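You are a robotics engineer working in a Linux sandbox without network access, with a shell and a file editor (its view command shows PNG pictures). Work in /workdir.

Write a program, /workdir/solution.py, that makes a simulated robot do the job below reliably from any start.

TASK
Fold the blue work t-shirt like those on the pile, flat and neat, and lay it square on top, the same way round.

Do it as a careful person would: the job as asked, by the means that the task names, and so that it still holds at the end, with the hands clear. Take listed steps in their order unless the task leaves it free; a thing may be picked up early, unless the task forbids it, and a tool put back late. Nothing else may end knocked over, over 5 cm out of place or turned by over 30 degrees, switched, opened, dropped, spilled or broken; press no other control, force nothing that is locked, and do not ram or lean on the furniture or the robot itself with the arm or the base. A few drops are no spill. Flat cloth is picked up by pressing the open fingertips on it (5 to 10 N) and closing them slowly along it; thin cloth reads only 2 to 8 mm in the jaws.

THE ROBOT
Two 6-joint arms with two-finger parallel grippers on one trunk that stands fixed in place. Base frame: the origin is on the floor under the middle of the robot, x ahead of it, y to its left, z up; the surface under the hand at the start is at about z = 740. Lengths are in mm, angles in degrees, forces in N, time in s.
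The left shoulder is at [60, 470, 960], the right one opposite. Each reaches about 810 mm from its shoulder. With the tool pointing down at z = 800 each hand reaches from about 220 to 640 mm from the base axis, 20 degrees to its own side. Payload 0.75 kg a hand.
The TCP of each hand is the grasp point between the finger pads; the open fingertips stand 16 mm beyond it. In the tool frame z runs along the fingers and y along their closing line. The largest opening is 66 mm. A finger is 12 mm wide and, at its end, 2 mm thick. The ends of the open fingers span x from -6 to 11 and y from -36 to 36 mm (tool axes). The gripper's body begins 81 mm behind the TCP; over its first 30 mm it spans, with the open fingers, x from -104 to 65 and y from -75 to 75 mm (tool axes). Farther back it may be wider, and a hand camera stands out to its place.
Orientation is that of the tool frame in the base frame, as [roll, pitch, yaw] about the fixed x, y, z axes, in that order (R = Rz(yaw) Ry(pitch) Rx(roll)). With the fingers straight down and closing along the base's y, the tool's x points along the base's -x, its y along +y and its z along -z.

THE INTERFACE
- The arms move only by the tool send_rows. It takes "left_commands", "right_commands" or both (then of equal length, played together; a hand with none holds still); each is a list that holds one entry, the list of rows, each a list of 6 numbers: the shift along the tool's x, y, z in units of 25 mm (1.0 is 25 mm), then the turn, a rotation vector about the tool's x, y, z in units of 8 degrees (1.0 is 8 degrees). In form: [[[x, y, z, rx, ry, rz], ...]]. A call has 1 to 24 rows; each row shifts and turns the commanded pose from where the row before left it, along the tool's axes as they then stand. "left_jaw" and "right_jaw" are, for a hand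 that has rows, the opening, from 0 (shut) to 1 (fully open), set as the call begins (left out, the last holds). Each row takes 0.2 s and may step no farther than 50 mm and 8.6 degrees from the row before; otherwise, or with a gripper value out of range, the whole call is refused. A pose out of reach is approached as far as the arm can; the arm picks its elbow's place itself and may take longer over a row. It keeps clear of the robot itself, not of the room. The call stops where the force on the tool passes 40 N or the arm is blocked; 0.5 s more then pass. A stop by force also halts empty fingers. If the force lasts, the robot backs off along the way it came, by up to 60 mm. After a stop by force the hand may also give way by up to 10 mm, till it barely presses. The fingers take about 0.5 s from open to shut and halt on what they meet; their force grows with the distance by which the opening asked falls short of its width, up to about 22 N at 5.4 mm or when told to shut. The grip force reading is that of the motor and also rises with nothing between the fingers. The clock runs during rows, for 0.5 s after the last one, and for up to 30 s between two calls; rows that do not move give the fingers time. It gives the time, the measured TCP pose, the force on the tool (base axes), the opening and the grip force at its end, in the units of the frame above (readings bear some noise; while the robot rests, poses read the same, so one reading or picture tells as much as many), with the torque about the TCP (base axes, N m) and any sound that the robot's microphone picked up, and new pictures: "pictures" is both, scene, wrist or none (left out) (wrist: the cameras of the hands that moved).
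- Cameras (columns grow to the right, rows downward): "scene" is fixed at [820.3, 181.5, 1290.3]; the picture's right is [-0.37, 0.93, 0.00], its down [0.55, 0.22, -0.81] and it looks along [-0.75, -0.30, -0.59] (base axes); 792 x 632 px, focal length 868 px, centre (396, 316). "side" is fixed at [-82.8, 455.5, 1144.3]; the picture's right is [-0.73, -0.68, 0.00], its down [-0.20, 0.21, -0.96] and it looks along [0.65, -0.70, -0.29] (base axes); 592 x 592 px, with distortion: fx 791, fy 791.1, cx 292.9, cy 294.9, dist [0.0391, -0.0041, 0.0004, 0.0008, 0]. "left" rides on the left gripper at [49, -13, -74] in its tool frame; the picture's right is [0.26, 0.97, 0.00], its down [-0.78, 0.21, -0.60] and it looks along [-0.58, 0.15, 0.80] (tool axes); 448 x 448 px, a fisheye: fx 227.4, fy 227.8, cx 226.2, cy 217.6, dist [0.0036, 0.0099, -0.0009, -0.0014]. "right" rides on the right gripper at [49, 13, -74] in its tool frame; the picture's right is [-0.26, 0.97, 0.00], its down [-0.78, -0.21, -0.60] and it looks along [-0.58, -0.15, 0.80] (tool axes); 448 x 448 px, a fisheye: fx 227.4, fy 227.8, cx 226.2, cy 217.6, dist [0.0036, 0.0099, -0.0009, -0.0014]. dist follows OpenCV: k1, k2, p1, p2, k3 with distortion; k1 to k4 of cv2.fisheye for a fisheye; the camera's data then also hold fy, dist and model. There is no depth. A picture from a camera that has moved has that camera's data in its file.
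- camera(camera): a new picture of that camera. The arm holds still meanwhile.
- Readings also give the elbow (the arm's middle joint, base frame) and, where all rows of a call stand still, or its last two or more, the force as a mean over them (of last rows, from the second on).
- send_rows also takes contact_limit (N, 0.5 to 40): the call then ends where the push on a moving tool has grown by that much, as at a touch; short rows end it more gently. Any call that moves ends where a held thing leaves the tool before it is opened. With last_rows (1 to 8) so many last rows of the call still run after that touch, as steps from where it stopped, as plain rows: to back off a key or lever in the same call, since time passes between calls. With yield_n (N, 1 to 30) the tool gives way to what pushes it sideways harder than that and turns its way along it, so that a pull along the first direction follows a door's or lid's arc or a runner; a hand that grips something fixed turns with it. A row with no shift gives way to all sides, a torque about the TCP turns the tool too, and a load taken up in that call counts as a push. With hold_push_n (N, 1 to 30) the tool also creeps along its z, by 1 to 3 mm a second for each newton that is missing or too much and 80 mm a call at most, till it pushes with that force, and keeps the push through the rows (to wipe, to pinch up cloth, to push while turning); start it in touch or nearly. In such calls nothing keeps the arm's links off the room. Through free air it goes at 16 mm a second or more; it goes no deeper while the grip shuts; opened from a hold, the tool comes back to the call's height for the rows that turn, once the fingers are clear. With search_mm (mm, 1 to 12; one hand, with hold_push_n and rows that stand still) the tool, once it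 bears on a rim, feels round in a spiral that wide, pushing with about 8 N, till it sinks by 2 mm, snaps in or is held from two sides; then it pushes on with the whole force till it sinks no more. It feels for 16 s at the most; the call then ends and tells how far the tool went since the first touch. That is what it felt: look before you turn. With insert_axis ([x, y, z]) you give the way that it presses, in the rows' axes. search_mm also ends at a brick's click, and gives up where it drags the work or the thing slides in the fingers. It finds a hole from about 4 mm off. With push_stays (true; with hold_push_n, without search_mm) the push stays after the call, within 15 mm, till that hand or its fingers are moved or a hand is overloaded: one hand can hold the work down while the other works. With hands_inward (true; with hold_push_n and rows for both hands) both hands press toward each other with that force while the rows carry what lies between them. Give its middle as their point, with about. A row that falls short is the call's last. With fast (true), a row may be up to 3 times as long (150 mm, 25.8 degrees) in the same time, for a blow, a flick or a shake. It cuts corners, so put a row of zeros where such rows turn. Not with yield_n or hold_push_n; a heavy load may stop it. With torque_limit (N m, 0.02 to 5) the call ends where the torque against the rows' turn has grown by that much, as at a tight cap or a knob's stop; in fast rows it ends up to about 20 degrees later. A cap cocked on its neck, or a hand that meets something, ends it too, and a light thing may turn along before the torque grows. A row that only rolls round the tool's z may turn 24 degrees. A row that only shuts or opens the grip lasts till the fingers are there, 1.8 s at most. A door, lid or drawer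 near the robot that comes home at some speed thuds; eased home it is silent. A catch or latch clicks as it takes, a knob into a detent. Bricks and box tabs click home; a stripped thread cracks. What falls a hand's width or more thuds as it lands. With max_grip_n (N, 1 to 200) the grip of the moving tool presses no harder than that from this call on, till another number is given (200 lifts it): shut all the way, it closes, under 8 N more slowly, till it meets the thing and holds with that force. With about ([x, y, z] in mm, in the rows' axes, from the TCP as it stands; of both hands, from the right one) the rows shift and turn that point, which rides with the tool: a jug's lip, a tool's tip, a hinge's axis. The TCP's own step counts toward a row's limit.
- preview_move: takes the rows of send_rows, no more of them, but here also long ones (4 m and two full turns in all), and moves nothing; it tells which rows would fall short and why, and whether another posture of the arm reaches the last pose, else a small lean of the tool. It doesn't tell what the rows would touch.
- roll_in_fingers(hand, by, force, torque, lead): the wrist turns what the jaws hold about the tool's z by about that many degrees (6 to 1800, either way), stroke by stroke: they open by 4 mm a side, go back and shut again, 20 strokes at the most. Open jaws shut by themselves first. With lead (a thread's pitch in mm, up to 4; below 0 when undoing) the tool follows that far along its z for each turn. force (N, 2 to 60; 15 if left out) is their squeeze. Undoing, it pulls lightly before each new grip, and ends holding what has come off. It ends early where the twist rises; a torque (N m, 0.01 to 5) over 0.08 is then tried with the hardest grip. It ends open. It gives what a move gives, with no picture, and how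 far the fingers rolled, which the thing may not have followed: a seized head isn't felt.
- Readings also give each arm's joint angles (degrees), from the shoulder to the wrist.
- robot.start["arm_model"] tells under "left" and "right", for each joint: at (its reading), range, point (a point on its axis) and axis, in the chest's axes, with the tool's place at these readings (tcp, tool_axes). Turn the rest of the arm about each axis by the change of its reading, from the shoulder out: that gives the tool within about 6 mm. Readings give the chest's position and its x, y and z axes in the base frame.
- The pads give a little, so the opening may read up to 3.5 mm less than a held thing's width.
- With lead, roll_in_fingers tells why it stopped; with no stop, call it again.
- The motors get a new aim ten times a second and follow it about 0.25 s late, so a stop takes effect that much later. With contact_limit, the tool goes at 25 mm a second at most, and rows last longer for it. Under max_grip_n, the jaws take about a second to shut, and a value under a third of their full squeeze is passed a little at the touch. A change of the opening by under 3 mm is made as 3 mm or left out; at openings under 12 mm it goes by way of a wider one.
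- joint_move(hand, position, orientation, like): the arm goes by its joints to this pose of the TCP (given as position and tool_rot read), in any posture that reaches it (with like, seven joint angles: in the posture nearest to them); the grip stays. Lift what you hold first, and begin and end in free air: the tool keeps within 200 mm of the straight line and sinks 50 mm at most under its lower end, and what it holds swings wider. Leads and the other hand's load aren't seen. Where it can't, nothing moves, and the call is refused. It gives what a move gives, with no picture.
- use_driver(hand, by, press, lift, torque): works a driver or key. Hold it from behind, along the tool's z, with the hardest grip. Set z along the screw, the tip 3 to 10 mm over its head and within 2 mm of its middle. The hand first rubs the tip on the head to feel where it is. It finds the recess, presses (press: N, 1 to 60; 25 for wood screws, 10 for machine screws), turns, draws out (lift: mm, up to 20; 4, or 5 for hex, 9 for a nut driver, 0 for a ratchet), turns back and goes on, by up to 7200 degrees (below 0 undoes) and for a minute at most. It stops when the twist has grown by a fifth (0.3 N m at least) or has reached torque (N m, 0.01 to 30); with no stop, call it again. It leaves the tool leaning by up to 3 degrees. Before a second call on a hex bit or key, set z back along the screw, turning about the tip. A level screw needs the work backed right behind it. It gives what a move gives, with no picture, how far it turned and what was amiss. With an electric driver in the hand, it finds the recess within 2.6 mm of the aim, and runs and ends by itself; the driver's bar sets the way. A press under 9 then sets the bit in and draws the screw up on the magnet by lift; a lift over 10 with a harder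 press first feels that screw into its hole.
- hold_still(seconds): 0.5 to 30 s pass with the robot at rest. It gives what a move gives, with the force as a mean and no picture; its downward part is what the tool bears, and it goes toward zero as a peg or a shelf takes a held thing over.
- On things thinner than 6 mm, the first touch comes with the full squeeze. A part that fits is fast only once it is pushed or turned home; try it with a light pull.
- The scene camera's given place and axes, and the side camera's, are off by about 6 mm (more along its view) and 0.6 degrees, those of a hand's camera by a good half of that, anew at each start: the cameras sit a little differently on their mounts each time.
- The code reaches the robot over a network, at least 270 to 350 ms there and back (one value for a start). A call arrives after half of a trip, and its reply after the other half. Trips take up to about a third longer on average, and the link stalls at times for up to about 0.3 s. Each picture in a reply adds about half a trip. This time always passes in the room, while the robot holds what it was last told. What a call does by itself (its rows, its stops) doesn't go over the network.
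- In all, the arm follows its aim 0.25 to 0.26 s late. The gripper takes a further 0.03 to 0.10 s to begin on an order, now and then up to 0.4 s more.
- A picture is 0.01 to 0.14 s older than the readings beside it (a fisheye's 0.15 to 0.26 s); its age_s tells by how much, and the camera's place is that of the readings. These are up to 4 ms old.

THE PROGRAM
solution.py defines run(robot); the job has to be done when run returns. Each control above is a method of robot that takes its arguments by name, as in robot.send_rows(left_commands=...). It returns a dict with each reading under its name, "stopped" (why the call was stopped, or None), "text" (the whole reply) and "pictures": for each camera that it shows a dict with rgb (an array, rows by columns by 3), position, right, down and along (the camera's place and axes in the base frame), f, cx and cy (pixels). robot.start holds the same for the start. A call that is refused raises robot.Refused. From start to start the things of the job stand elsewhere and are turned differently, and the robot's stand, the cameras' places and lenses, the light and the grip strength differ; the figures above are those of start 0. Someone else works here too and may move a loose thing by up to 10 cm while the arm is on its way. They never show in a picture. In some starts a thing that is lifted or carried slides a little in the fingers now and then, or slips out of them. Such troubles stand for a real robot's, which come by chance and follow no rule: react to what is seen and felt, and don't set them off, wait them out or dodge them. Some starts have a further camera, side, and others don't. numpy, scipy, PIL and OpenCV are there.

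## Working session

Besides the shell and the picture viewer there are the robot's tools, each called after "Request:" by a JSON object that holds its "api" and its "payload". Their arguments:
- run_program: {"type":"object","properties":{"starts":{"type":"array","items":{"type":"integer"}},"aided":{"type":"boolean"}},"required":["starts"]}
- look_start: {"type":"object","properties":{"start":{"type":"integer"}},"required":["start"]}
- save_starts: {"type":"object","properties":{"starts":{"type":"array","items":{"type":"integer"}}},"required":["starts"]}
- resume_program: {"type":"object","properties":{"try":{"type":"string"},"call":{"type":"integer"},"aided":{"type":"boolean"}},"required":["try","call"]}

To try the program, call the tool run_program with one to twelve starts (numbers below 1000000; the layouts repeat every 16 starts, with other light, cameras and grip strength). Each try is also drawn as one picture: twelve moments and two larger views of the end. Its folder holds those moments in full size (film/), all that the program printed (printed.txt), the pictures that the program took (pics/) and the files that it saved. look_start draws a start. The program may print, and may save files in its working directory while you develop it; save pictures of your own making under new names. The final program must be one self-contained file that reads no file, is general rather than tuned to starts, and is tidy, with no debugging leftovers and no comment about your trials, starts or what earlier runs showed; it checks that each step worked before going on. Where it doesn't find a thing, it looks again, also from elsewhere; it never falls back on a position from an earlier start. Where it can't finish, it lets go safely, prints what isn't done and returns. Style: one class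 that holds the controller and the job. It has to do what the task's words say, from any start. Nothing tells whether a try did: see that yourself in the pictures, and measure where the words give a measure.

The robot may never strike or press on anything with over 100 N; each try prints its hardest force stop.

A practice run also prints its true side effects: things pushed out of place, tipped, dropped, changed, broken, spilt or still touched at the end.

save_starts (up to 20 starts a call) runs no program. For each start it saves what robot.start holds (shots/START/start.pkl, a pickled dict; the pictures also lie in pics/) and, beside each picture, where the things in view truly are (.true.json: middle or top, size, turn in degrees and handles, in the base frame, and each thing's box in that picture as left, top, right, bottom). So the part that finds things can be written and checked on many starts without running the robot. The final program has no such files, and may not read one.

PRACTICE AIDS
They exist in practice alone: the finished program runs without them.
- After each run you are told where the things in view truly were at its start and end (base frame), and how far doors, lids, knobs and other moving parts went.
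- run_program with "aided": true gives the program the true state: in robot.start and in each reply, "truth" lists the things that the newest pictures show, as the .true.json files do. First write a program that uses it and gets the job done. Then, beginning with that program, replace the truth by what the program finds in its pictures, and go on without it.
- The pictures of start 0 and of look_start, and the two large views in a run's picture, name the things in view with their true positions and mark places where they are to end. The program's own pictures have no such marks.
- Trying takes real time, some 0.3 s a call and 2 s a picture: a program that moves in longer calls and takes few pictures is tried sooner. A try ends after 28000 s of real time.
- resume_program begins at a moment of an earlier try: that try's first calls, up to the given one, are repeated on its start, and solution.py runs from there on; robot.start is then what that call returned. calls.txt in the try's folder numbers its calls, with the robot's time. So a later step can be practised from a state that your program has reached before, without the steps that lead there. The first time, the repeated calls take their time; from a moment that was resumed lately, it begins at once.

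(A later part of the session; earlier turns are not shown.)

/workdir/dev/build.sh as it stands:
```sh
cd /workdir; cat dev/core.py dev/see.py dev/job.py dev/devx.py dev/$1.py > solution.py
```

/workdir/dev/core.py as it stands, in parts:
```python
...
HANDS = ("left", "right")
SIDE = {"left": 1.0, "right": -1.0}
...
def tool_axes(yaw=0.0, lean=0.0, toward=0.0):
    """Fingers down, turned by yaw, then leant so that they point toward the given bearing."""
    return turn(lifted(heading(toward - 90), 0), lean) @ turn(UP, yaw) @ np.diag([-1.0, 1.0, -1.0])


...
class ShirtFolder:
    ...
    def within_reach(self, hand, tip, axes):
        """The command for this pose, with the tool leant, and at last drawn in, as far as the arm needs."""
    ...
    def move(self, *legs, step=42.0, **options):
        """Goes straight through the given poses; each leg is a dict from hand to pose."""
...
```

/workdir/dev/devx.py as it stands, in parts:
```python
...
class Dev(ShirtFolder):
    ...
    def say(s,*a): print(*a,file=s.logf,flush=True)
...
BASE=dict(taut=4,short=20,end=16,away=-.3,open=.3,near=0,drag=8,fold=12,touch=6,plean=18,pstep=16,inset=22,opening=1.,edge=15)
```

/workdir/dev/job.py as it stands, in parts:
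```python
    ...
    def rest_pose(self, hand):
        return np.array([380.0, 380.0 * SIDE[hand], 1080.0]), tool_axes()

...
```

Request:
{"api": "run_program", "payload": {"starts": [5,12,13,10], "aided": true}}

```text
start 5: the program ran to its end; ended at 73 s after 22 calls; force stops 0; side effects: none; picture: runs/009_start5/film.png
truly, at the start (base frame, mm): blue work t-shirt middle [438.0, -94.0, 744.0], its own corners (two of the hem, then the upper outer ends) [[238.0, -464.0, 742.0], [605.0, -452.0, 742.0], [695.0, 100.0, 742.0], [211.0, 78.0, 658.0]], the middle of its top edge [445.0, 216.0, 742.0], 78% lying open; folded blue t-shirt middle [516.0, -625.0, 769.0], turned -90.0 degrees; folded blue t-shirt middle [510.0, -619.0, 750.0], turned -92.0 degrees
truly, at the end (base frame, mm): blue work t-shirt middle [446.0, -231.0, 743.0], its own corners (two of the hem, then the upper outer ends) [[240.0, -521.0, 742.0], [599.0, -487.0, 742.0], [742.0, -41.0, 742.0], [212.0, -85.0, 628.0]], the middle of its top edge [453.0, 63.0, 742.0], 71% lying open; folded blue t-shirt middle [496.0, -630.0, 769.0], turned -95.0 degrees; folded blue t-shirt middle [489.0, -630.0, 750.0], turned -97.0 degrees

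start 12: the program ran to its end; ended at 72 s after 22 calls; force stops 0; side effects: none; picture: runs/009_start12/film.png
truly, at the start (base frame, mm): blue work t-shirt middle [438.0, 56.0, 744.0], its own corners (two of the hem, then the upper outer ends) [[238.0, -314.0, 742.0], [605.0, -302.0, 742.0], [695.0, 250.0, 742.0], [211.0, 228.0, 658.0]], the middle of its top edge [445.0, 366.0, 742.0], 78% lying open; folded blue t-shirt middle [551.0, -494.0, 769.0], turned -88.0 degrees; folded blue t-shirt middle [545.0, -489.0, 750.0], turned -90.0 degrees
truly, at the end (base frame, mm): blue work t-shirt middle [449.0, -48.0, 742.0], its own corners (two of the hem, then the upper outer ends) [[207.0, -310.0, 739.0], [600.0, -352.0, 748.0], [729.0, 150.0, 742.0], [214.0, 119.0, 639.0]], the middle of its top edge [467.0, 253.0, 742.0], 77% lying open; folded blue t-shirt middle [546.0, -497.0, 769.0], turned -87.0 degrees; folded blue t-shirt middle [542.0, -498.0, 750.0], turned -89.0 degrees

start 13: the program ran to its end; ended at 66 s after 22 calls; force stops 0; side effects: shirt pile was pushed out of place; picture: runs/009_start13/film.png
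truly, at the start (base frame, mm): blue work t-shirt middle [438.0, 106.0, 744.0], its own corners (two of the hem, then the upper outer ends) [[238.0, -264.0, 742.0], [605.0, -251.0, 742.0], [694.0, 300.0, 742.0], [211.0, 278.0, 658.0]], the middle of its top edge [445.0, 416.0, 742.0], 78% lying open
truly, at the end (base frame, mm): blue work t-shirt middle [434.0, 140.0, 747.0], its own corners (two of the hem, then the upper outer ends) [[205.0, -73.0, 743.0], [569.0, -102.0, 742.0], [699.0, 302.0, 742.0], [212.0, 280.0, 653.0]], the middle of its top edge [445.0, 417.0, 742.0], 62% lying open; folded blue t-shirt middle [420.0, -237.0, 769.0], turned -90.0 degrees; folded blue t-shirt middle [414.0, -237.0, 750.0], turned -92.0 degrees

start 10: the program ran to its end; ended at 71 s after 22 calls; force stops 0; side effects: none; picture: runs/009_start10/film.png
truly, at the start (base frame, mm): blue work t-shirt middle [438.0, 56.0, 744.0], its own corners (two of the hem, then the upper outer ends) [[238.0, -314.0, 742.0], [605.0, -302.0, 742.0], [695.0, 250.0, 742.0], [211.0, 228.0, 658.0]], the middle of its top edge [445.0, 366.0, 742.0], 78% lying open; folded blue t-shirt middle [433.0, -478.0, 769.0], turned -89.0 degrees
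truly, at the end (base frame, mm): blue work t-shirt middle [424.0, -56.0, 741.0], its own corners (two of the hem, then the upper outer ends) [[217.0, -326.0, 741.0], [602.0, -299.0, 742.0], [714.0, 134.0, 742.0], [215.0, 93.0, 612.0]], the middle of its top edge [437.0, 241.0, 742.0], 71% lying open; folded blue t-shirt middle [467.0, -477.0, 769.0], turned -77.0 degrees; folded blue t-shirt middle [460.0, -478.0, 750.0], turned -78.0 degrees
```

```bash
cd /workdir; for n in 5 13 10; do echo == $n; grep -v -e STATE -e 'TRUTH shirt' runs/009_start$n/log.txt | grep -v -e 'look  ' | cut -c1-230; done
```

```text
== 5
cal (12503, np.float64(0.5841615048197046)) {'left': array([-0.4,  0.3,  0.2,  1.6,  0.9, -0.1]), 'right': array([-1.3, -0.1,  0.3,  3.7,  1.3, -2.4])}
FOUND survey:pile mark=[ 481.4 -623.5] top=771.3 ang=-1.2 low=-154 high=205 sides=[-142.4  137.8] L=359 W=280 mid=[ 506.6 -621.7] cpu=1.1
TRUTH upper {'centre': [516.0, -625.0, 769.0], 'size': [286.0, 372.0, 20.0], 'yaw': -90.0, 'tilt': 0, 'foot_top_z': [760.0, 779.0], 't': 22.0}
TRUTH lower {'centre': [510.0, -619.0, 750.0], 'size': [286.0, 372.0, 20.0], 'yaw': -92.0, 'tilt': 0, 'foot_top_z': [740.0, 760.0], 't': 22.0}
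FOUND survey:shirt mark=[440.3  23.6] top=742.0 ang=90.0 low=-480 high=211 sides=[-206.6  183.4] L=691 W=390 mid=[ 428.8 -110.9] cpu=0.8
TRUTH upper {'centre': [516.0, -625.0, 769.0], 'size': [286.0, 372.0, 20.0], 'yaw': -90.0, 'tilt': 0, 'foot_top_z': [760.0, 779.0], 't': 22.0}
TRUTH lower {'centre': [510.0, -619.0, 750.0], 'size': [286.0, 372.0, 20.0], 'yaw': -92.0, 'tilt': 0, 'foot_top_z': [740.0, 760.0], 't': 22.0}
                         #8 t=28.6 l tip=[ 277.6 -158.9  788.4] err=[ 2.6 -3.   6.4] lean=34 F=[ 0.  -3.3  3.2] w=66.0 g=0.1 q=[ 63.  41. -30.  56.  66.] 
                         #8 t=28.6 r tip=[ 508.9 -153.5  787.3] err=[1.9 2.4 5.3] lean=10 F=[0.7 1.2 2.2] w=66.0 g=0.0 q=[ 44.  72. -12.  54.  44.] 
                         #9 t=29.6 r tip=[ 486.3 -157.5  770.2] err=[ -0.7  -1.6 -11.8] lean=9 F=[ 7.8  7.6 -3.6] w=66.0 g=0.0 q=[ 43.  78. -12.  51.  46.] 
try -155.88387499999408 10 True True
                         #10 t=33.6 l tip=[ 376.1  382.7 1079.1] err=[-3.9  2.7 -0.9] lean=1 F=[-4.4  0.  -4.2] w=66.0 g=0.0 q=[-6. 89.  3. 95. 15.] 
                         #10 t=33.6 r tip=[ 381.3 -380.8 1073.1] err=[ 1.3 -0.8 -6.9] lean=1 F=[ 0.3  0.5 -2.9] w=66.0 g=0.1 q=[-4. 89. -4. 94. 18.] 
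push_pile                #11 t=37.2 r tip=[ 553.  -790.9  854.2] err=[ 0.9  5.8 -4.8] lean=16 F=[-10.7   8.   -0.2] w=66.0 g=0.0 q=[  54.   41.   12.   82. -127.] 
push_pile                #11 t=37.2 l tip=[ 375.6  382.5 1080. ] err=[-4.4  2.5  0. ] lean=1 F=[-4.7  0.9 -3.8] w=66.0 g=0.0 q=[-6. 89.  3. 95. 15.] 
push_pile                #12 t=38.9 r tip=[ 554.5 -794.1  749.3] err=[2.4 2.7 0.3] lean=16 F=[ 1.2 -1.5  2.1] w=66.0 g=0.1 q=[  64.   41.   13.   73. -129.] 
push_pile                #13 t=43.9 r tip=[ 470.2 -508.1  742.5] err=[-0.4 -0.3 -6.5] lean=19 F=[ 7.6 -3.5 -3.9] w=66.0 g=0.1 q=[  36.  102.   20.   49. -118.] 
push_pile                #14 t=46.0 r tip=[ 468.9 -547.4  848.8] err=[ -1.7   5.3 -10.2] lean=19 F=[-0.2  0.4 -3.7] w=66.0 g=0.1 q=[  25.   96.   16.   66. -116.] 
NOTE pushed {'hand': 'right', 'share': np.float64(1.0), 'along': np.float64(49.152611867635976)}
wanted [ 421.5 -361.7] [ 421.5 -361.7]
FOUND :pile mark=[ 424.2 -361. ] top=771.4 ang=1.8 low=-155 high=203 sides=[-257.8  138. ] L=359 W=396 mid=[ 446.2 -300.3] cpu=0.2
TRUTH upper {'centre': [459.0, -361.0, 769.0], 'size': [286.0, 372.0, 20.0], 'yaw': -87.0, 'tilt': 0, 'foot_top_z': [760.0, 779.0], 't': 52.2}
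TRUTH lower {'centre': [452.0, -363.0, 750.0], 'size': [286.0, 372.0, 20.0], 'yaw': -89.0, 'tilt': 0, 'foot_top_z': [740.0, 760.0], 't': 52.2}
push_pile                #17 t=55.9 r tip=[ 418.5 -186.   859.6] err=[ 0.7 -1.4  0.6] lean=18 F=[-6.6 -6.8  0.3] w=66.0 g=0.0 q=[ 34.  77. -18.  80. 139.] 
push_pile                #17 t=55.9 l tip=[ 376.3  382.  1081.1] err=[-3.7  2.   1.1] lean=1 F=[-1.5 -0.5 -0.1] w=66.0 g=0.0 q=[-5. 89.  3. 95. 15.] 
push_pile                #18 t=57.5 r tip=[ 420.9 -183.8  754.5] err=[3.1 0.8 5.5] lean=18 F=[0.  1.2 3.6] w=66.0 g=0.1 q=[ 45.  80. -18.  66. 143.] 
push_pile                #19 t=62.4 r tip=[ 482.1 -464.1  746.4] err=[-1.6 11.  -2.6] lean=18 F=[-3.8  2.7  1.9] w=66.0 g=0.0 q=[ 36. 101. -27.  48. 118.] 
push_pile                #20 t=64.4 r tip=[ 479.8 -430.6  849. ] err=[ -4.9  -0.6 -10. ] lean=18 F=[ 0.8  0.7 -3.5] w=66.0 g=0.2 q=[ 25.  96. -22.  65. 116.] 
NOTE pushed {'hand': 'right', 'share': np.float64(1.0), 'along': np.float64(-25.908954146977614)}
wanted [ 506.6 -621.7] [ 506.6 -621.7]
FOUND :pile mark=[ 462.2 -625.8] top=771.4 ang=-5.8 low=-156 high=202 sides=[-257.4  138.6] L=358 W=396 mid=[ 491.5 -569. ] cpu=0.3
TRUTH upper {'centre': [496.0, -630.0, 769.0], 'size': [286.0, 372.0, 20.0], 'yaw': -95.0, 'tilt': 0, 'foot_top_z': [760.0, 779.0], 't': 72.9}
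TRUTH lower {'centre': [489.0, -630.0, 750.0], 'size': [286.0, 372.0, 20.0], 'yaw': -97.0, 'tilt': 0, 'foot_top_z': [740.0, 760.0], 't': 72.9}
== 13
cal (10901, np.float64(0.5621203704513623)) {'left': array([-0.4, -0.3,  0.4, -1.7, -2.7,  1.6]), 'right': array([-2. ,  0.2,  0.4,  3.4,  2.2, -3.5])}
FOUND survey:pile mark=[ 415.2 -435.8] top=770.5 ang=1.2 low=-154 high=203 sides=[-142.2  138.5] L=357 W=281 mid=[ 439.9 -433.4] cpu=1.1
TRUTH upper {'centre': [447.0, -428.0, 769.0], 'size': [286.0, 372.0, 20.0], 'yaw': -88.0, 'tilt': 0, 'foot_top_z': [760.0, 779.0], 't': 22.0}
TRUTH lower {'centre': [441.0, -423.0, 750.0], 'size': [286.0, 372.0, 20.0], 'yaw': -91.0, 'tilt': 0, 'foot_top_z': [740.0, 760.0], 't': 22.0}
FOUND survey:shirt mark=[447.7 216.2] top=742.0 ang=89.0 low=-480 high=210 sides=[-204.6  186.3] L=690 W=391 mid=[436.2  81.1] cpu=0.8
TRUTH upper {'centre': [447.0, -428.0, 769.0], 'size': [286.0, 372.0, 20.0], 'yaw': -88.0, 'tilt': 0, 'foot_top_z': [760.0, 779.0], 't': 22.0}
TRUTH lower {'centre': [441.0, -423.0, 750.0], 'size': [286.0, 372.0, 20.0], 'yaw': -91.0, 'tilt': 0, 'foot_top_z': [740.0, 760.0], 't': 22.0}
   TEXT right hand out of reach, approached as far as the arm can: row 14 (row 14: the arm would meet the other arm; short by 4.0 mm and 0.0 degrees)
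                         #8 t=27.7 l tip=[275.3  39.5 861.7] err=[0. 0. 0.] lean=10 F=[-2.5  5.6 -0.3] w=66.0 g=0.0 q=[ 28.  85. -12.  66.  73.] 
                         #8 t=27.7 r tip=[503.5  34.7 864.5] err=[0. 0. 0.] lean=32 F=[-6.9 -9.5 -0.5] w=66.0 g=0.1 q=[ 54.  43. -25.  54.  47.] 
   TEXT right hand out of reach, approached as far as the arm can: row 1 (row 1: the arm would meet the other arm; short by 20.0 mm and 0.0 degrees)
                         #9 t=28.7 r tip=[504.9  34.7 864.8] err=[0. 0. 0.] lean=33 F=[-5.4 -9.6 -0.2] w=66.0 g=0.1 q=[ 54.  43. -25.  55.  47.] 
try 36.07375247068988 10 False False
                         #10 t=32.2 l tip=[ 378.2  378.7 1074.2] err=[-1.8 -1.3 -5.8] lean=1 F=[-2.4  0.7 -3.1] w=66.0 g=0.0 q=[-4. 89. -1. 98. 17.] 
                         #10 t=32.2 r tip=[ 381.  -381.7 1072.6] err=[ 1.  -1.7 -7.4] lean=1 F=[ 0.7  0.4 -2.5] w=66.0 g=0.1 q=[-4. 89. -3. 93. 19.] 
push_pile                #11 t=35.6 r tip=[ 449.4 -605.1  854.7] err=[-1.5  2.5 -4.3] lean=19 F=[-5.1  1.5  0.2] w=66.0 g=0.1 q=[  24.   95.   14.   68. -122.] 
push_pile                #11 t=35.6 l tip=[ 378.2  378.6 1075. ] err=[-1.8 -1.4 -5. ] lean=1 F=[-1.8 -0.4 -3.4] w=66.0 g=0.1 q=[-4. 89. -1. 98. 17.] 
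push_pile                #12 t=37.2 r tip=[ 451.3 -604.3  748.7] err=[ 0.4  3.3 -0.3] lean=19 F=[-0.6 -0.7  2.5] w=66.0 g=0.0 q=[  37.   97.   17.   54. -128.] 
push_pile                #13 t=42.1 r tip=[ 423.4 -322.4  742.6] err=[-4.7 -2.6 -6.4] lean=18 F=[ 0.  -2.  -2.5] w=66.0 g=0.1 q=[ 30. 114.  28.  35. -98.] 
push_pile                #14 t=44.2 r tip=[ 424.  -363.   850.4] err=[-4.1  1.8 -8.6] lean=19 F=[ 0.7  0.6 -3.5] w=66.0 g=0.2 q=[ 14. 113.  20.  52. -94.] 
NOTE pushed {'hand': 'right', 'share': np.float64(1.0), 'along': np.float64(7.386877062592691)}
wanted [ 420.7 -173.4] [ 420.7 -173.4]
FOUND :pile mark=[ 393.2 -174.9] top=770.7 ang=1.2 low=-154 high=215 sides=[-257.4  136.8] L=368 W=394 mid=[ 422.4 -114. ] cpu=0.3
TRUTH upper {'centre': [421.0, -170.0, 769.0], 'size': [286.0, 372.0, 20.0], 'yaw': -87.0, 'tilt': 0, 'foot_top_z': [760.0, 779.0], 't': 50.3}
TRUTH lower {'centre': [415.0, -170.0, 750.0], 'size': [286.0, 372.0, 20.0], 'yaw': -89.0, 'tilt': 0, 'foot_top_z': [740.0, 760.0], 't': 50.3}
push_pile                #17 t=54.1 l tip=[405.9   0.4 859.6] err=[ 0.6 -1.1  0.6] lean=18 F=[-6.7  6.4  0.5] w=66.0 g=0.0 q=[ 41.  64.  11.  63. -42.] 
push_pile                #17 t=54.1 r tip=[ 382.4 -379.8 1076.9] err=[ 2.4  0.2 -3.1] lean=1 F=[6.  2.1 2.8] w=66.0 g=0.0 q=[-4. 88. -3. 94. 19.] 
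push_pile                #18 t=55.8 l tip=[409.9  -3.  754.5] err=[ 4.6 -4.6  5.5] lean=18 F=[ 1.6 -1.2  2.5] w=66.0 g=0.1 q=[ 51.  67.  13.  50. -46.] 
push_pile                #19 t=58.0 l tip=[417.3 -83.5 750.9] err=[6.4 1.6 1.9] lean=22 F=[-7.  11.9  3.5] w=66.0 g=0.0 q=[ 66.  39.  10.  58. -38.] 
push_pile                #20 t=60.1 l tip=[407.  -41.3 840.2] err=[ -2.9  -1.2 -18.8] lean=17 F=[ 3.2 -4.  -3. ] w=66.0 g=0.1 q=[ 53.  46.  10.  71. -38.] 
NOTE pushed {'hand': 'left', 'share': np.float64(0.225), 'along': np.float64(-8.890205315539728)}
wanted [ 439.9 -433.4] [ 422.8 -231.3]
FOUND :pile mark=[ 391.4 -241.1] top=770.7 ang=-1.2 low=-154 high=205 sides=[-244.6  138.1] L=359 W=383 mid=[ 417.9 -188.4] cpu=0.3
TRUTH upper {'centre': [420.0, -237.0, 769.0], 'size': [286.0, 372.0, 20.0], 'yaw': -90.0, 'tilt': 0, 'foot_top_z': [760.0, 779.0], 't': 65.4}
TRUTH lower {'centre': [414.0, -237.0, 750.0], 'size': [286.0, 372.0, 20.0], 'yaw': -92.0, 'tilt': 0, 'foot_top_z': [740.0, 760.0], 't': 65.4}
== 10
cal (10758, np.float64(0.47700162401044055)) {'left': array([ 0.1,  0.4,  0.2,  0.3, -0.2,  1.6]), 'right': array([ 0.5,  0.2,  0.5, -0.1, -2. ,  2.4])}
FOUND survey:pile mark=[ 407.7 -474.9] top=771.5 ang=1.0 low=-156 high=201 sides=[-140.8  139.3] L=356 W=280 mid=[ 430.2 -473.8] cpu=1.0
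TRUTH upper {'centre': [433.0, -478.0, 769.0], 'size': [286.0, 372.0, 20.0], 'yaw': -89.0, 'tilt': 0, 'foot_top_z': [760.0, 779.0], 't': 21.4}
TRUTH lower {'centre': [427.0, -472.0, 750.0], 'size': [286.0, 372.0, 20.0], 'yaw': -92.0, 'tilt': 0, 'foot_top_z': [740.0, 760.0], 't': 21.4}
FOUND survey:shirt mark=[445.3 173.3] top=742.1 ang=90.0 low=-480 high=209 sides=[-204.1  183.4] L=688 W=388 mid=[435.   37.9] cpu=0.9
TRUTH upper {'centre': [433.0, -478.0, 769.0], 'size': [286.0, 372.0, 20.0], 'yaw': -89.0, 'tilt': 0, 'foot_top_z': [760.0, 779.0], 't': 21.4}
TRUTH lower {'centre': [427.0, -472.0, 750.0], 'size': [286.0, 372.0, 20.0], 'yaw': -92.0, 'tilt': 0, 'foot_top_z': [740.0, 760.0], 't': 21.4}
                         #8 t=27.6 l tip=[277.4  -9.6 787.6] err=[ 2.4 -2.5  5.6] lean=10 F=[ 1.1 -2.2  2.8] w=65.9 g=0.0 q=[ 42.  75. -11.  59.  76.] 
                         #8 t=27.6 r tip=[507.9  -4.2 788. ] err=[0.9 2.9 6. ] lean=24 F=[0.6 0.8 2.7] w=65.9 g=0.0 q=[ 60.  42. -19.  62.  51.] 
                         #9 t=28.6 r tip=[485.1  -8.9 765.7] err=[ -1.9  -1.8 -16.3] lean=23 F=[ 9.7 13.3 -4. ] w=65.9 g=0.0 q=[ 59.  50. -20.  59.  54.] 
try -7.125 10 True True
                         #10 t=31.9 l tip=[ 379.7  380.3 1073.5] err=[-0.3  0.3 -6.5] lean=1 F=[-1.5  1.  -3.4] w=65.9 g=0.1 q=[-4. 89.  1. 96. 17.] 
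                         #10 t=31.9 r tip=[ 380.  -380.  1071.8] err=[-0.   0.  -8.2] lean=1 F=[ 0.8 -0.8 -4.2] w=65.9 g=0.0 q=[-4. 89.  0. 97. 13.] 
push_pile                #11 t=35.2 r tip=[ 434.  -642.9  853.6] err=[-2.2  4.8 -5.4] lean=19 F=[-6.4  3.9 -0.1] w=65.9 g=0.1 q=[  26.   93.   17.   75. -133.] 
push_pile                #11 t=35.2 l tip=[ 379.4  380.4 1074.8] err=[-0.6  0.4 -5.2] lean=1 F=[-1.7  0.9 -2.9] w=65.9 g=0.1 q=[-4. 89.  1. 96. 17.] 
push_pile                #12 t=36.8 r tip=[ 437.5 -643.8  747.8] err=[ 1.3  3.9 -1.2] lean=19 F=[0.1 0.2 2. ] w=65.9 g=0.0 q=[  38.   95.   19.   60. -138.] 
push_pile                #13 t=41.9 r tip=[ 421.8 -359.5  743.9] err=[-1.3  0.3 -5.1] lean=19 F=[ 5.1 -1.7 -4. ] w=65.9 g=0.1 q=[  28.  116.   32.   39. -111.] 
push_pile                #14 t=43.9 r tip=[ 417.9 -400.5  850.4] err=[-5.2  4.4 -8.6] lean=19 F=[-0.6  0.4 -3.8] w=65.9 g=0.1 q=[  13.  114.   23.   58. -106.] 
NOTE pushed {'hand': 'right', 'share': np.float64(1.0), 'along': np.float64(2.945411725800408)}
wanted [ 420.1 -213.8] [ 420.1 -213.8]
FOUND :pile mark=[ 402.1 -213. ] top=771.5 ang=-0.8 low=-155 high=210 sides=[-255.9  137.5] L=365 W=393 mid=[ 430.6 -154.2] cpu=0.3
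TRUTH upper {'centre': [427.0, -215.0, 769.0], 'size': [286.0, 372.0, 20.0], 'yaw': -89.0, 'tilt': 0, 'foot_top_z': [760.0, 779.0], 't': 50.0}
TRUTH lower {'centre': [420.0, -215.0, 750.0], 'size': [286.0, 372.0, 20.0], 'yaw': -91.0, 'tilt': 0, 'foot_top_z': [740.0, 760.0], 't': 50.0}
push_pile                #17 t=53.8 r tip=[422.6 -38.6 864.7] err=[ 0.5 -0.1  5.7] lean=11 F=[-3.1 -4.8 -0.2] w=65.9 g=0.0 q=[ 52.  40. -11.  92. 144.] 
push_pile                #17 t=53.8 l tip=[ 379.8  380.1 1077.3] err=[-0.2  0.1 -2.7] lean=1 F=[-0.1 -1.2 -0.4] w=65.9 g=0.0 q=[-5. 88.  1. 96. 17.] 
push_pile                #18 t=55.4 r tip=[422.  -37.2 753.7] err=[-0.1  1.3  4.7] lean=13 F=[ -7.9 -11.    2.3] w=65.9 g=0.0 q=[ 64.  40. -11.  85. 145.] 
push_pile                #19 t=60.3 r tip=[ 420.8 -319.6  744.2] err=[-1.8  8.2 -4.8] lean=18 F=[ 6.3  5.8 -3.2] w=65.9 g=0.1 q=[ 34. 103. -19.  55. 130.] 
push_pile                #20 t=62.3 r tip=[ 419.8 -284.3  849.2] err=[-2.1 -1.4 -9.8] lean=19 F=[ 0.3  0.3 -3.9] w=65.9 g=0.1 q=[ 25.  94. -16.  74. 128.] 
NOTE pushed {'hand': 'right', 'share': np.float64(1.0), 'along': np.float64(-4.936231082060945)}
wanted [ 430.2 -473.8] [ 430.2 -473.8]
FOUND :pile mark=[ 441.9 -479.7] top=771.5 ang=12.0 low=-156 high=207 sides=[-257.8  137.5] L=362 W=395 mid=[ 454.5 -415.6] cpu=0.3
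TRUTH upper {'centre': [467.0, -477.0, 769.0], 'size': [286.0, 372.0, 20.0], 'yaw': -77.0, 'tilt': 0, 'foot_top_z': [760.0, 779.0], 't': 70.8}
TRUTH lower {'centre': [460.0, -478.0, 750.0], 'size': [286.0, 372.0, 20.0], 'yaw': -78.0, 'tilt': 0, 'foot_top_z': [740.0, 760.0], 't': 70.8}
```

View /workdir/runs/009_start10/film.png

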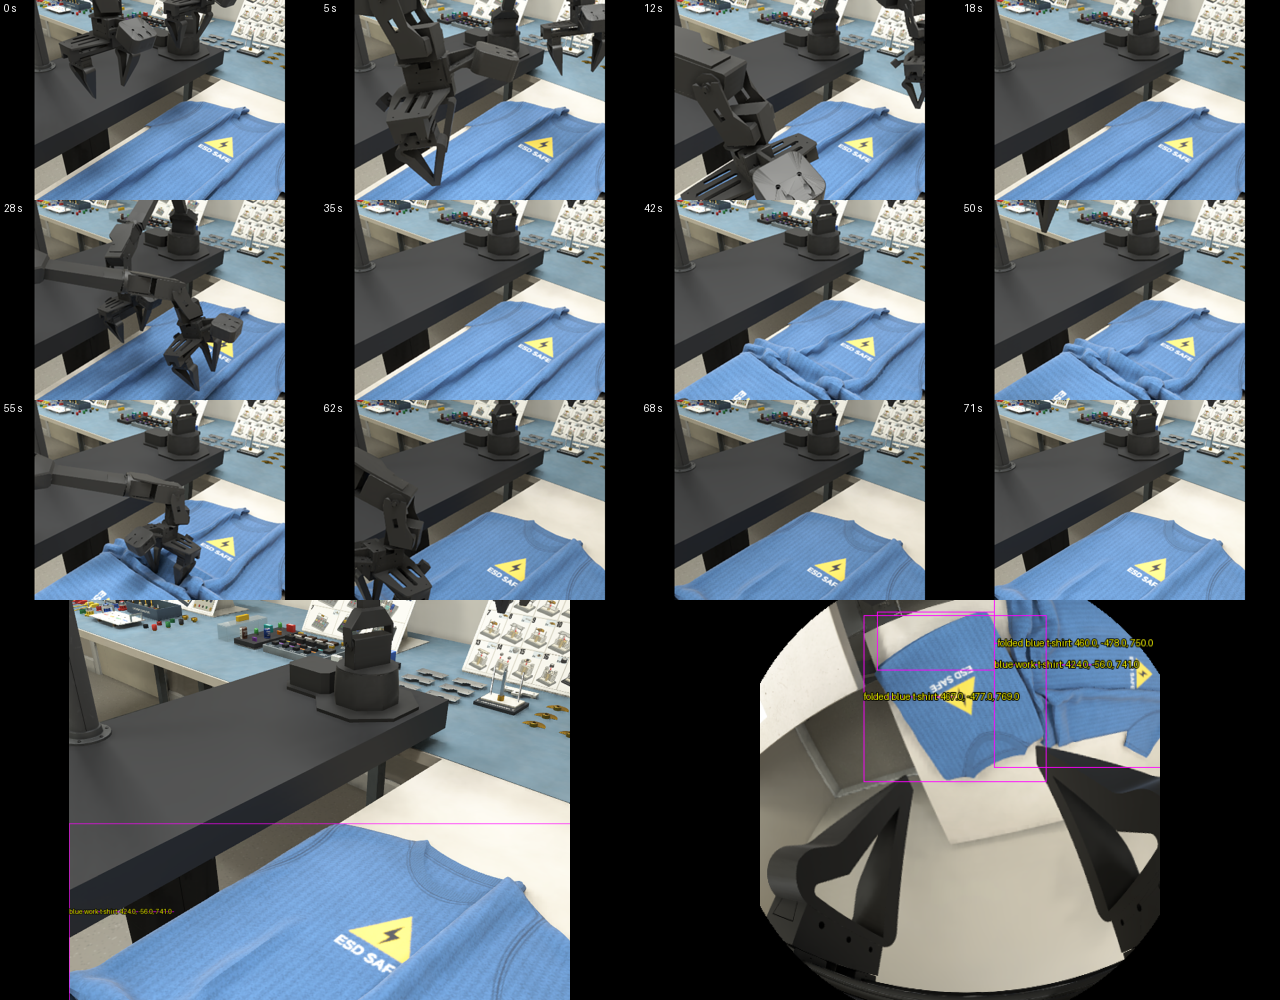

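```bash
cd /workdir; for n in 12; do echo == $n; grep -v -e STATE -e 'TRUTH shirt' runs/009_start$n/log.txt | grep -v -e 'look  ' | cut -c1-200 | grep -v ' l tip'; done; for n in 0 12; do grep STATE runs/008_start$n/log.txt | python3 -c "
import sys
for l in sys.stdin:
    d=eval(l[6:]); print(d['t'],d['pile'] and (d['pile']['centre'],d['pile']['yaw']))"; done; cat runs/009_start12/calls.txt | head -30 | cut -c1-200
```

```text
== 12
cal (10201, np.float64(0.47351276824727684)) {'left': array([-0. ,  0.4, -0.7,  0.3,  0.4, -1.4]), 'right': array([ 1. ,  0.2,  0.2, -3.1, -1.5,  4.9])}
FOUND survey:pile mark=[ 527.7 -499.1] top=772.0 ang=2.0 low=-156 high=202 sides=[-141.2  138.9] L=358 W=280 mid=[ 550.6 -497.1] cpu=1.1
TRUTH upper {'centre': [551.0, -494.0, 769.0], 'size': [286.0, 372.0, 20.0], 'yaw': -88.0, 'tilt': 0, 'foot_top_z': [760.0, 779.0], 't': 21.9}
TRUTH lower {'centre': [545.0, -489.0, 750.0], 'size': [286.0, 372.0, 20.0], 'yaw': -90.0, 'tilt': 0, 'foot_top_z': [740.0, 760.0], 't': 21.9}
FOUND survey:shirt mark=[446.  170.4] top=741.8 ang=90.0 low=-484 high=209 sides=[-204.7  185.3] L=693 W=390 mid=[436.2  32.9] cpu=0.9
TRUTH upper {'centre': [551.0, -494.0, 769.0], 'size': [286.0, 372.0, 20.0], 'yaw': -88.0, 'tilt': 0, 'foot_top_z': [760.0, 779.0], 't': 21.9}
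TRUTH lower {'centre': [545.0, -489.0, 750.0], 'size': [286.0, 372.0, 20.0], 'yaw': -90.0, 'tilt': 0, 'foot_top_z': [740.0, 760.0], 't': 21.9}
                         #8 t=28.1 r tip=[507.  -10.5 791.7] err=[0.  1.6 9.7] lean=26 F=[-0.6 -0.9  1.6] w=66.1 g=0.0 q=[ 59.  45. -20.  62.  56.] 
                         #9 t=29.1 r tip=[485.4 -15.1 771.2] err=[ -1.6  -3.  -10.8] lean=25 F=[ 8.2 12.3 -4. ] w=66.1 g=0.0 q=[ 58.  51. -21.  60.  59.] 
try -12.124999999999972 10 True True
                         #10 t=32.4 r tip=[ 380.7 -380.7 1073.1] err=[ 0.7 -0.7 -6.9] lean=1 F=[ 0.8 -0.8 -4.2] w=66.1 g=0.1 q=[-4. 89.  3. 97. 10.] 
push_pile                #11 t=36.0 r tip=[ 594.9 -664.2  853.9] err=[-4.8  5.4 -5.1] lean=17 F=[-11.8   6.9  -0.1] w=66.1 g=0.1 q=[  53.   44.   20.   88. -127.] 
push_pile                #12 t=37.6 r tip=[ 599.5 -666.4  749.9] err=[-0.3  3.2  0.9] lean=18 F=[ 2.  -1.2  1.8] w=66.1 g=0.0 q=[  64.   41.   20.   80. -129.] 
push_pile                #13 t=42.7 r tip=[ 502.7 -383.8  742.6] err=[-1.  -0.6 -6.4] lean=19 F=[ 7.7 -0.5 -4.6] w=66.1 g=0.0 q=[  38.   96.   28.   50. -110.] 
push_pile                #14 t=44.8 r tip=[ 497.2 -424.6  848.6] err=[ -6.5   3.6 -10.4] lean=19 F=[ 0.8 -0.2 -4.1] w=66.1 g=0.1 q=[  26.   94.   24.   65. -108.] 
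NOTE pushed {'hand': 'right', 'share': np.float64(1.0), 'along': np.float64(43.06647077946397)}
wanted [ 460.6 -237.1] [ 460.6 -237.1]
FOUND :pile mark=[ 469.5 -239.5] top=771.9 ang=1.8 low=-155 high=203 sides=[-257.9  138.6] L=357 W=397 mid=[ 491.5 -179.2] cpu=0.3
TRUTH upper {'centre': [494.0, -234.0, 769.0], 'size': [286.0, 372.0, 20.0], 'yaw': -88.0, 'tilt': 0, 'foot_top_z': [760.0, 779.0], 't': 51.0}
TRUTH lower {'centre': [490.0, -235.0, 750.0], 'size': [286.0, 372.0, 20.0], 'yaw': -90.0, 'tilt': 0, 'foot_top_z': [740.0, 760.0], 't': 51.0}
push_pile                #17 t=54.7 r tip=[462.9 -67.6 863.9] err=[ 2.8 -3.1  4.9] lean=13 F=[-7.9 -9.4 -0.8] w=66.1 g=0.1 q=[ 53.  40. -10.  91. 133.] 
push_pile                #18 t=56.4 r tip=[464.5 -63.5 755. ] err=[4.4 1.  6. ] lean=13 F=[0.7 0.6 2.3] w=66.1 g=0.1 q=[ 63.  41. -10.  81. 136.] 
push_pile                #19 t=61.3 r tip=[ 515.3 -343.2  743. ] err=[-3.4  9.  -6. ] lean=18 F=[ 7.5  5.7 -1.7] w=66.1 g=0.0 q=[ 45.  82. -15.  63. 115.] 
push_pile                #20 t=63.3 r tip=[ 514.5 -306.4  847.1] err=[ -2.6   0.7 -11.9] lean=18 F=[-0.1 -0.8 -4.3] w=66.1 g=0.0 q=[ 38.  73. -13.  80. 114.] 
NOTE pushed {'hand': 'right', 'share': np.float64(1.0), 'along': np.float64(-26.84132332577878)}
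wanted [ 550.6 -497.1] [ 550.6 -497.1]
FOUND :pile mark=[ 522.3 -501.5] top=771.9 ang=1.8 low=-154 high=203 sides=[-257.4  137.9] L=356 W=395 mid=[ 545.  -440.9] cpu=0.3
TRUTH upper {'centre': [546.0, -497.0, 769.0], 'size': [286.0, 372.0, 20.0], 'yaw': -87.0, 'tilt': 0, 'foot_top_z': [760.0, 779.0], 't': 71.9}
TRUTH lower {'centre': [542.0, -498.0, 750.0], 'size': [286.0, 372.0, 20.0], 'yaw': -89.0, 'tilt': 0, 'foot_top_z': [740.0, 760.0], 't': 71.9}
94.6 ([447.0, -536.0, 769.0], -88.0)
137.1 ([447.0, -536.0, 769.0], -88.0)
149.0 ([431.0, -580.0, 769.0], -77.0)
84.1 ([551.0, -494.0, 769.0], -88.0)
124.9 ([551.0, -494.0, 769.0], -88.0)
136.5 ([564.0, -564.0, 769.0], -71.0)
1 2.4 s send_rows
2 5.5 s send_rows
3 8.1 s send_rows
4 12.2 s send_rows
5 15.5 s send_rows
6 18.7 s send_rows
7 21.9 s send_rows
8 28.1 s send_rows
9 29.1 s send_rows
10 32.4 s send_rows
11 36.0 s send_rows
12 37.6 s send_rows
13 42.7 s send_rows
14 44.8 s send_rows
15 47.7 s send_rows
16 51.0 s send_rows
17 54.7 s send_rows
18 56.4 s send_rows
19 61.3 s send_rows
20 63.3 s send_rows
21 68.6 s send_rows
22 71.9 s send_rows
```

```bash
cd /workdir; cat > dev/e8.py <<'E'
def run(robot):
    d=Dev(robot); d.V=dict(BASE); d.snaps=False
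    d.move({h:d.rest_pose(h) for h in HANDS})
    def prev(*legs):
        call={}
        for h in legs[0]:
            P=[d.aim[h]]+[d.within_reach(h,*l[h]) for l in legs]
            call[h+'_commands']=[[np.r_[r.T@(q-p)/25,np.degrees(Rotation.from_matrix(r.T@s).as_rotvec())/8].round(4).tolist() for (p,r),(q,s) in zip(P,P[1:])]]
        try: r=robot.preview_move(**call)
        except robot.Refused as e: return 'REFUSED '+str(e)
        return r['text'] if isinstance(r,dict) else r
    first=True
    for yf,xr in ((65,507),(65,487),(15,487),(-35,487)):
        for ry,rl in ((38,32),(25,38),(50,32)) if yf>40 else ((10,28),(25,24)) if yf>0 else ((0,16),):
            for ly,ll in ((0,0),(0,12),(0,22),(20,0),(40,0),(-20,0),(-40,0),(-40,20),(20,15)):
                P=dict(left=(np.array([275.,yf,742]),tool_axes(ly,ll,ly)),right=(np.array([float(xr),yf,742]),tool_axes(ry,rl,ry)))
                t=prev({h:(p+[0,SIDE[h]*100,120],R) for h,(p,R) in P.items()},P)
                if first: d.say(t); first=False
                d.say(yf,xr,'R',ry,rl,'L',ly,ll,t.replace('\n',' | ')[:330])
E
sh dev/build.sh e8
```

```text
(no output)
```

Request:
{"api": "run_program", "payload": {"starts": [13], "aided": true}}

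```text
start 13: the program ran to its end; ended at 32 s after 82 calls; force stops 0; side effects: none; picture: runs/010_start13/film.png
truly, at the start (base frame, mm): blue work t-shirt middle [438.0, 106.0, 744.0], its own corners (two of the hem, then the upper outer ends) [[238.0, -264.0, 742.0], [605.0, -251.0, 742.0], [694.0, 300.0, 742.0], [211.0, 278.0, 658.0]], the middle of its top edge [445.0, 416.0, 742.0], 78% lying open
truly, at the end (base frame, mm): blue work t-shirt middle [438.0, 106.0, 744.0], its own corners (two of the hem, then the upper outer ends) [[238.0, -264.0, 742.0], [605.0, -251.0, 742.0], [694.0, 300.0, 742.0], [211.0, 278.0, 658.0]], the middle of its top edge [445.0, 416.0, 742.0], 78% lying open; folded blue t-shirt middle [447.0, -428.0, 769.0], turned -88.0 degrees; folded blue t-shirt middle [441.0, -423.0, 750.0], turned -91.0 degrees
```

```bash
cd /workdir; head -20 runs/010_start13/log.txt | cut -c1-600
```

```text
                         #1 t=2.7 l tip=[ 377.6  379.7 1078. ] err=[-2.4 -0.3 -2. ] lean=0 F=[-3.7  1.3 -3.7] w=66.0 g=0.1 q=[-5. 89.  0. 96. 16.] 
                         #1 t=2.7 r tip=[ 381.5 -380.  1073.6] err=[ 1.5 -0.  -6.4] lean=1 F=[ 2.7  1.6 -1.5] w=66.0 g=0.1 q=[-4. 89.  1. 96. 15.] 
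every row is in reach
65 507 R 38 32 L 0 0 every row is in reach
65 507 R 38 32 L 0 12 every row is in reach
65 507 R 38 32 L 0 22 every row is in reach
65 507 R 38 32 L 20 0 every row is in reach
65 507 R 38 32 L 40 0 every row is in reach
65 507 R 38 32 L -20 0 every row is in reach
65 507 R 38 32 L -40 0 every row is in reach
65 507 R 38 32 L -40 20 every row is in reach
65 507 R 38 32 L 20 15 every row is in reach
65 507 R 25 38 L 0 0 right hand would fall short: row 2 (row 2: the arm would meet the other arm; short by 12.0 mm and 0.0 degrees; another posture of the arm reaches the last pose)
65 507 R 25 38 L 0 12 every row is in reach
65 507 R 25 38 L 0 22 every row is in reach
65 507 R 25 38 L 20 0 every row is in reach
65 507 R 25 38 L 40 0 every row is in reach
65 507 R 25 38 L -20 0 right hand would fall short: row 2 (row 2: the arm would meet the other arm; short by 17.0 mm and 0.0 degrees; another posture of the arm reaches the last pose)
65 507 R 25 38 L -40 0 right hand would fall short: row 2 (row 2: the arm would meet the other arm; short by 16.0 mm and 0.0 degrees; another posture of the arm reaches the last pose)
65 507 R 25 38 L -40 20 every row is in reach
```

```bash
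cd /workdir; tail -n +4 runs/010_start13/log.txt | sed 's/every row is in reach/ok/; s/would fall short: row//; s/the arm would//; s/; another.*//; s/(row [0-9]*://' | cut -c1-110
```

```text
65 507 R 38 32 L 0 0 ok
65 507 R 38 32 L 0 12 ok
65 507 R 38 32 L 0 22 ok
65 507 R 38 32 L 20 0 ok
65 507 R 38 32 L 40 0 ok
65 507 R 38 32 L -20 0 ok
65 507 R 38 32 L -40 0 ok
65 507 R 38 32 L -40 20 ok
65 507 R 38 32 L 20 15 ok
65 507 R 25 38 L 0 0 right hand  2   meet the other arm; short by 12.0 mm and 0.0 degrees
65 507 R 25 38 L 0 12 ok
65 507 R 25 38 L 0 22 ok
65 507 R 25 38 L 20 0 ok
65 507 R 25 38 L 40 0 ok
65 507 R 25 38 L -20 0 right hand  2   meet the other arm; short by 17.0 mm and 0.0 degrees
65 507 R 25 38 L -40 0 right hand  2   meet the other arm; short by 16.0 mm and 0.0 degrees
65 507 R 25 38 L -40 20 ok
65 507 R 25 38 L 20 15 ok
65 507 R 50 32 L 0 0 ok
65 507 R 50 32 L 0 12 ok
65 507 R 50 32 L 0 22 ok
65 507 R 50 32 L 20 0 ok
65 507 R 50 32 L 40 0 ok
65 507 R 50 32 L -20 0 ok
65 507 R 50 32 L -40 0 ok
65 507 R 50 32 L -40 20 ok
65 507 R 50 32 L 20 15 ok
65 487 R 38 32 L 0 0 ok
65 487 R 38 32 L 0 12 ok
65 487 R 38 32 L 0 22 ok
65 487 R 38 32 L 20 0 ok
65 487 R 38 32 L 40 0 ok
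65 487 R 38 32 L -20 0 ok
65 487 R 38 32 L -40 0 ok
65 487 R 38 32 L -40 20 ok
65 487 R 38 32 L 20 15 ok
65 487 R 25 38 L 0 0 left hand  2   meet the other arm; short by 24.0 mm and 0.0 degrees
65 487 R 25 38 L 0 12 ok
65 487 R 25 38 L 0 22 ok
65 487 R 25 38 L 20 0 ok
65 487 R 25 38 L 40 0 ok
65 487 R 25 38 L -20 0 ok
65 487 R 25 38 L -40 0 right hand  2   meet the other arm; short by 52.0 mm and 0.0 degrees
65 487 R 25 38 L -40 20 ok
65 487 R 25 38 L 20 15 ok
65 487 R 50 32 L 0 0 ok
65 487 R 50 32 L 0 12 ok
65 487 R 50 32 L 0 22 ok
65 487 R 50 32 L 20 0 ok
65 487 R 50 32 L 40 0 ok
65 487 R 50 32 L -20 0 ok
65 487 R 50 32 L -40 0 ok
65 487 R 50 32 L -40 20 ok
65 487 R 50 32 L 20 15 ok
15 487 R 10 28 L 0 0 right hand  2   meet the other arm; short by 23.0 mm and 0.0 degrees
15 487 R 10 28 L 0 12 ok
15 487 R 10 28 L 0 22 ok
15 487 R 10 28 L 20 0 ok
15 487 R 10 28 L 40 0 ok
15 487 R 10 28 L -20 0 right hand  2   meet the other arm; short by 24.0 mm and 0.0 degrees
15 487 R 10 28 L -40 0 ok
15 487 R 10 28 L -40 20 ok
15 487 R 10 28 L 20 15 ok
15 487 R 25 24 L 0 0 ok
15 487 R 25 24 L 0 12 ok
15 487 R 25 24 L 0 22 ok
15 487 R 25 24 L 20 0 ok
15 487 R 25 24 L 40 0 ok
15 487 R 25 24 L -20 0 ok
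15 487 R 25 24 L -40 0 ok
15 487 R 25 24 L -40 20 ok
15 487 R 25 24 L 20 15 ok
-35 487 R 0 16 L 0 0 ok
-35 487 R 0 16 L 0 12 ok
-35 487 R 0 16 L 0 22 ok
-35 487 R 0 16 L 20 0 ok
-35 487 R 0 16 L 40 0 ok
-35 487 R 0 16 L -20 0 ok
-35 487 R 0 16 L -40 0 ok
-35 487 R 0 16 L -40 20 ok
-35 487 R 0 16 L 20 15 ok
```

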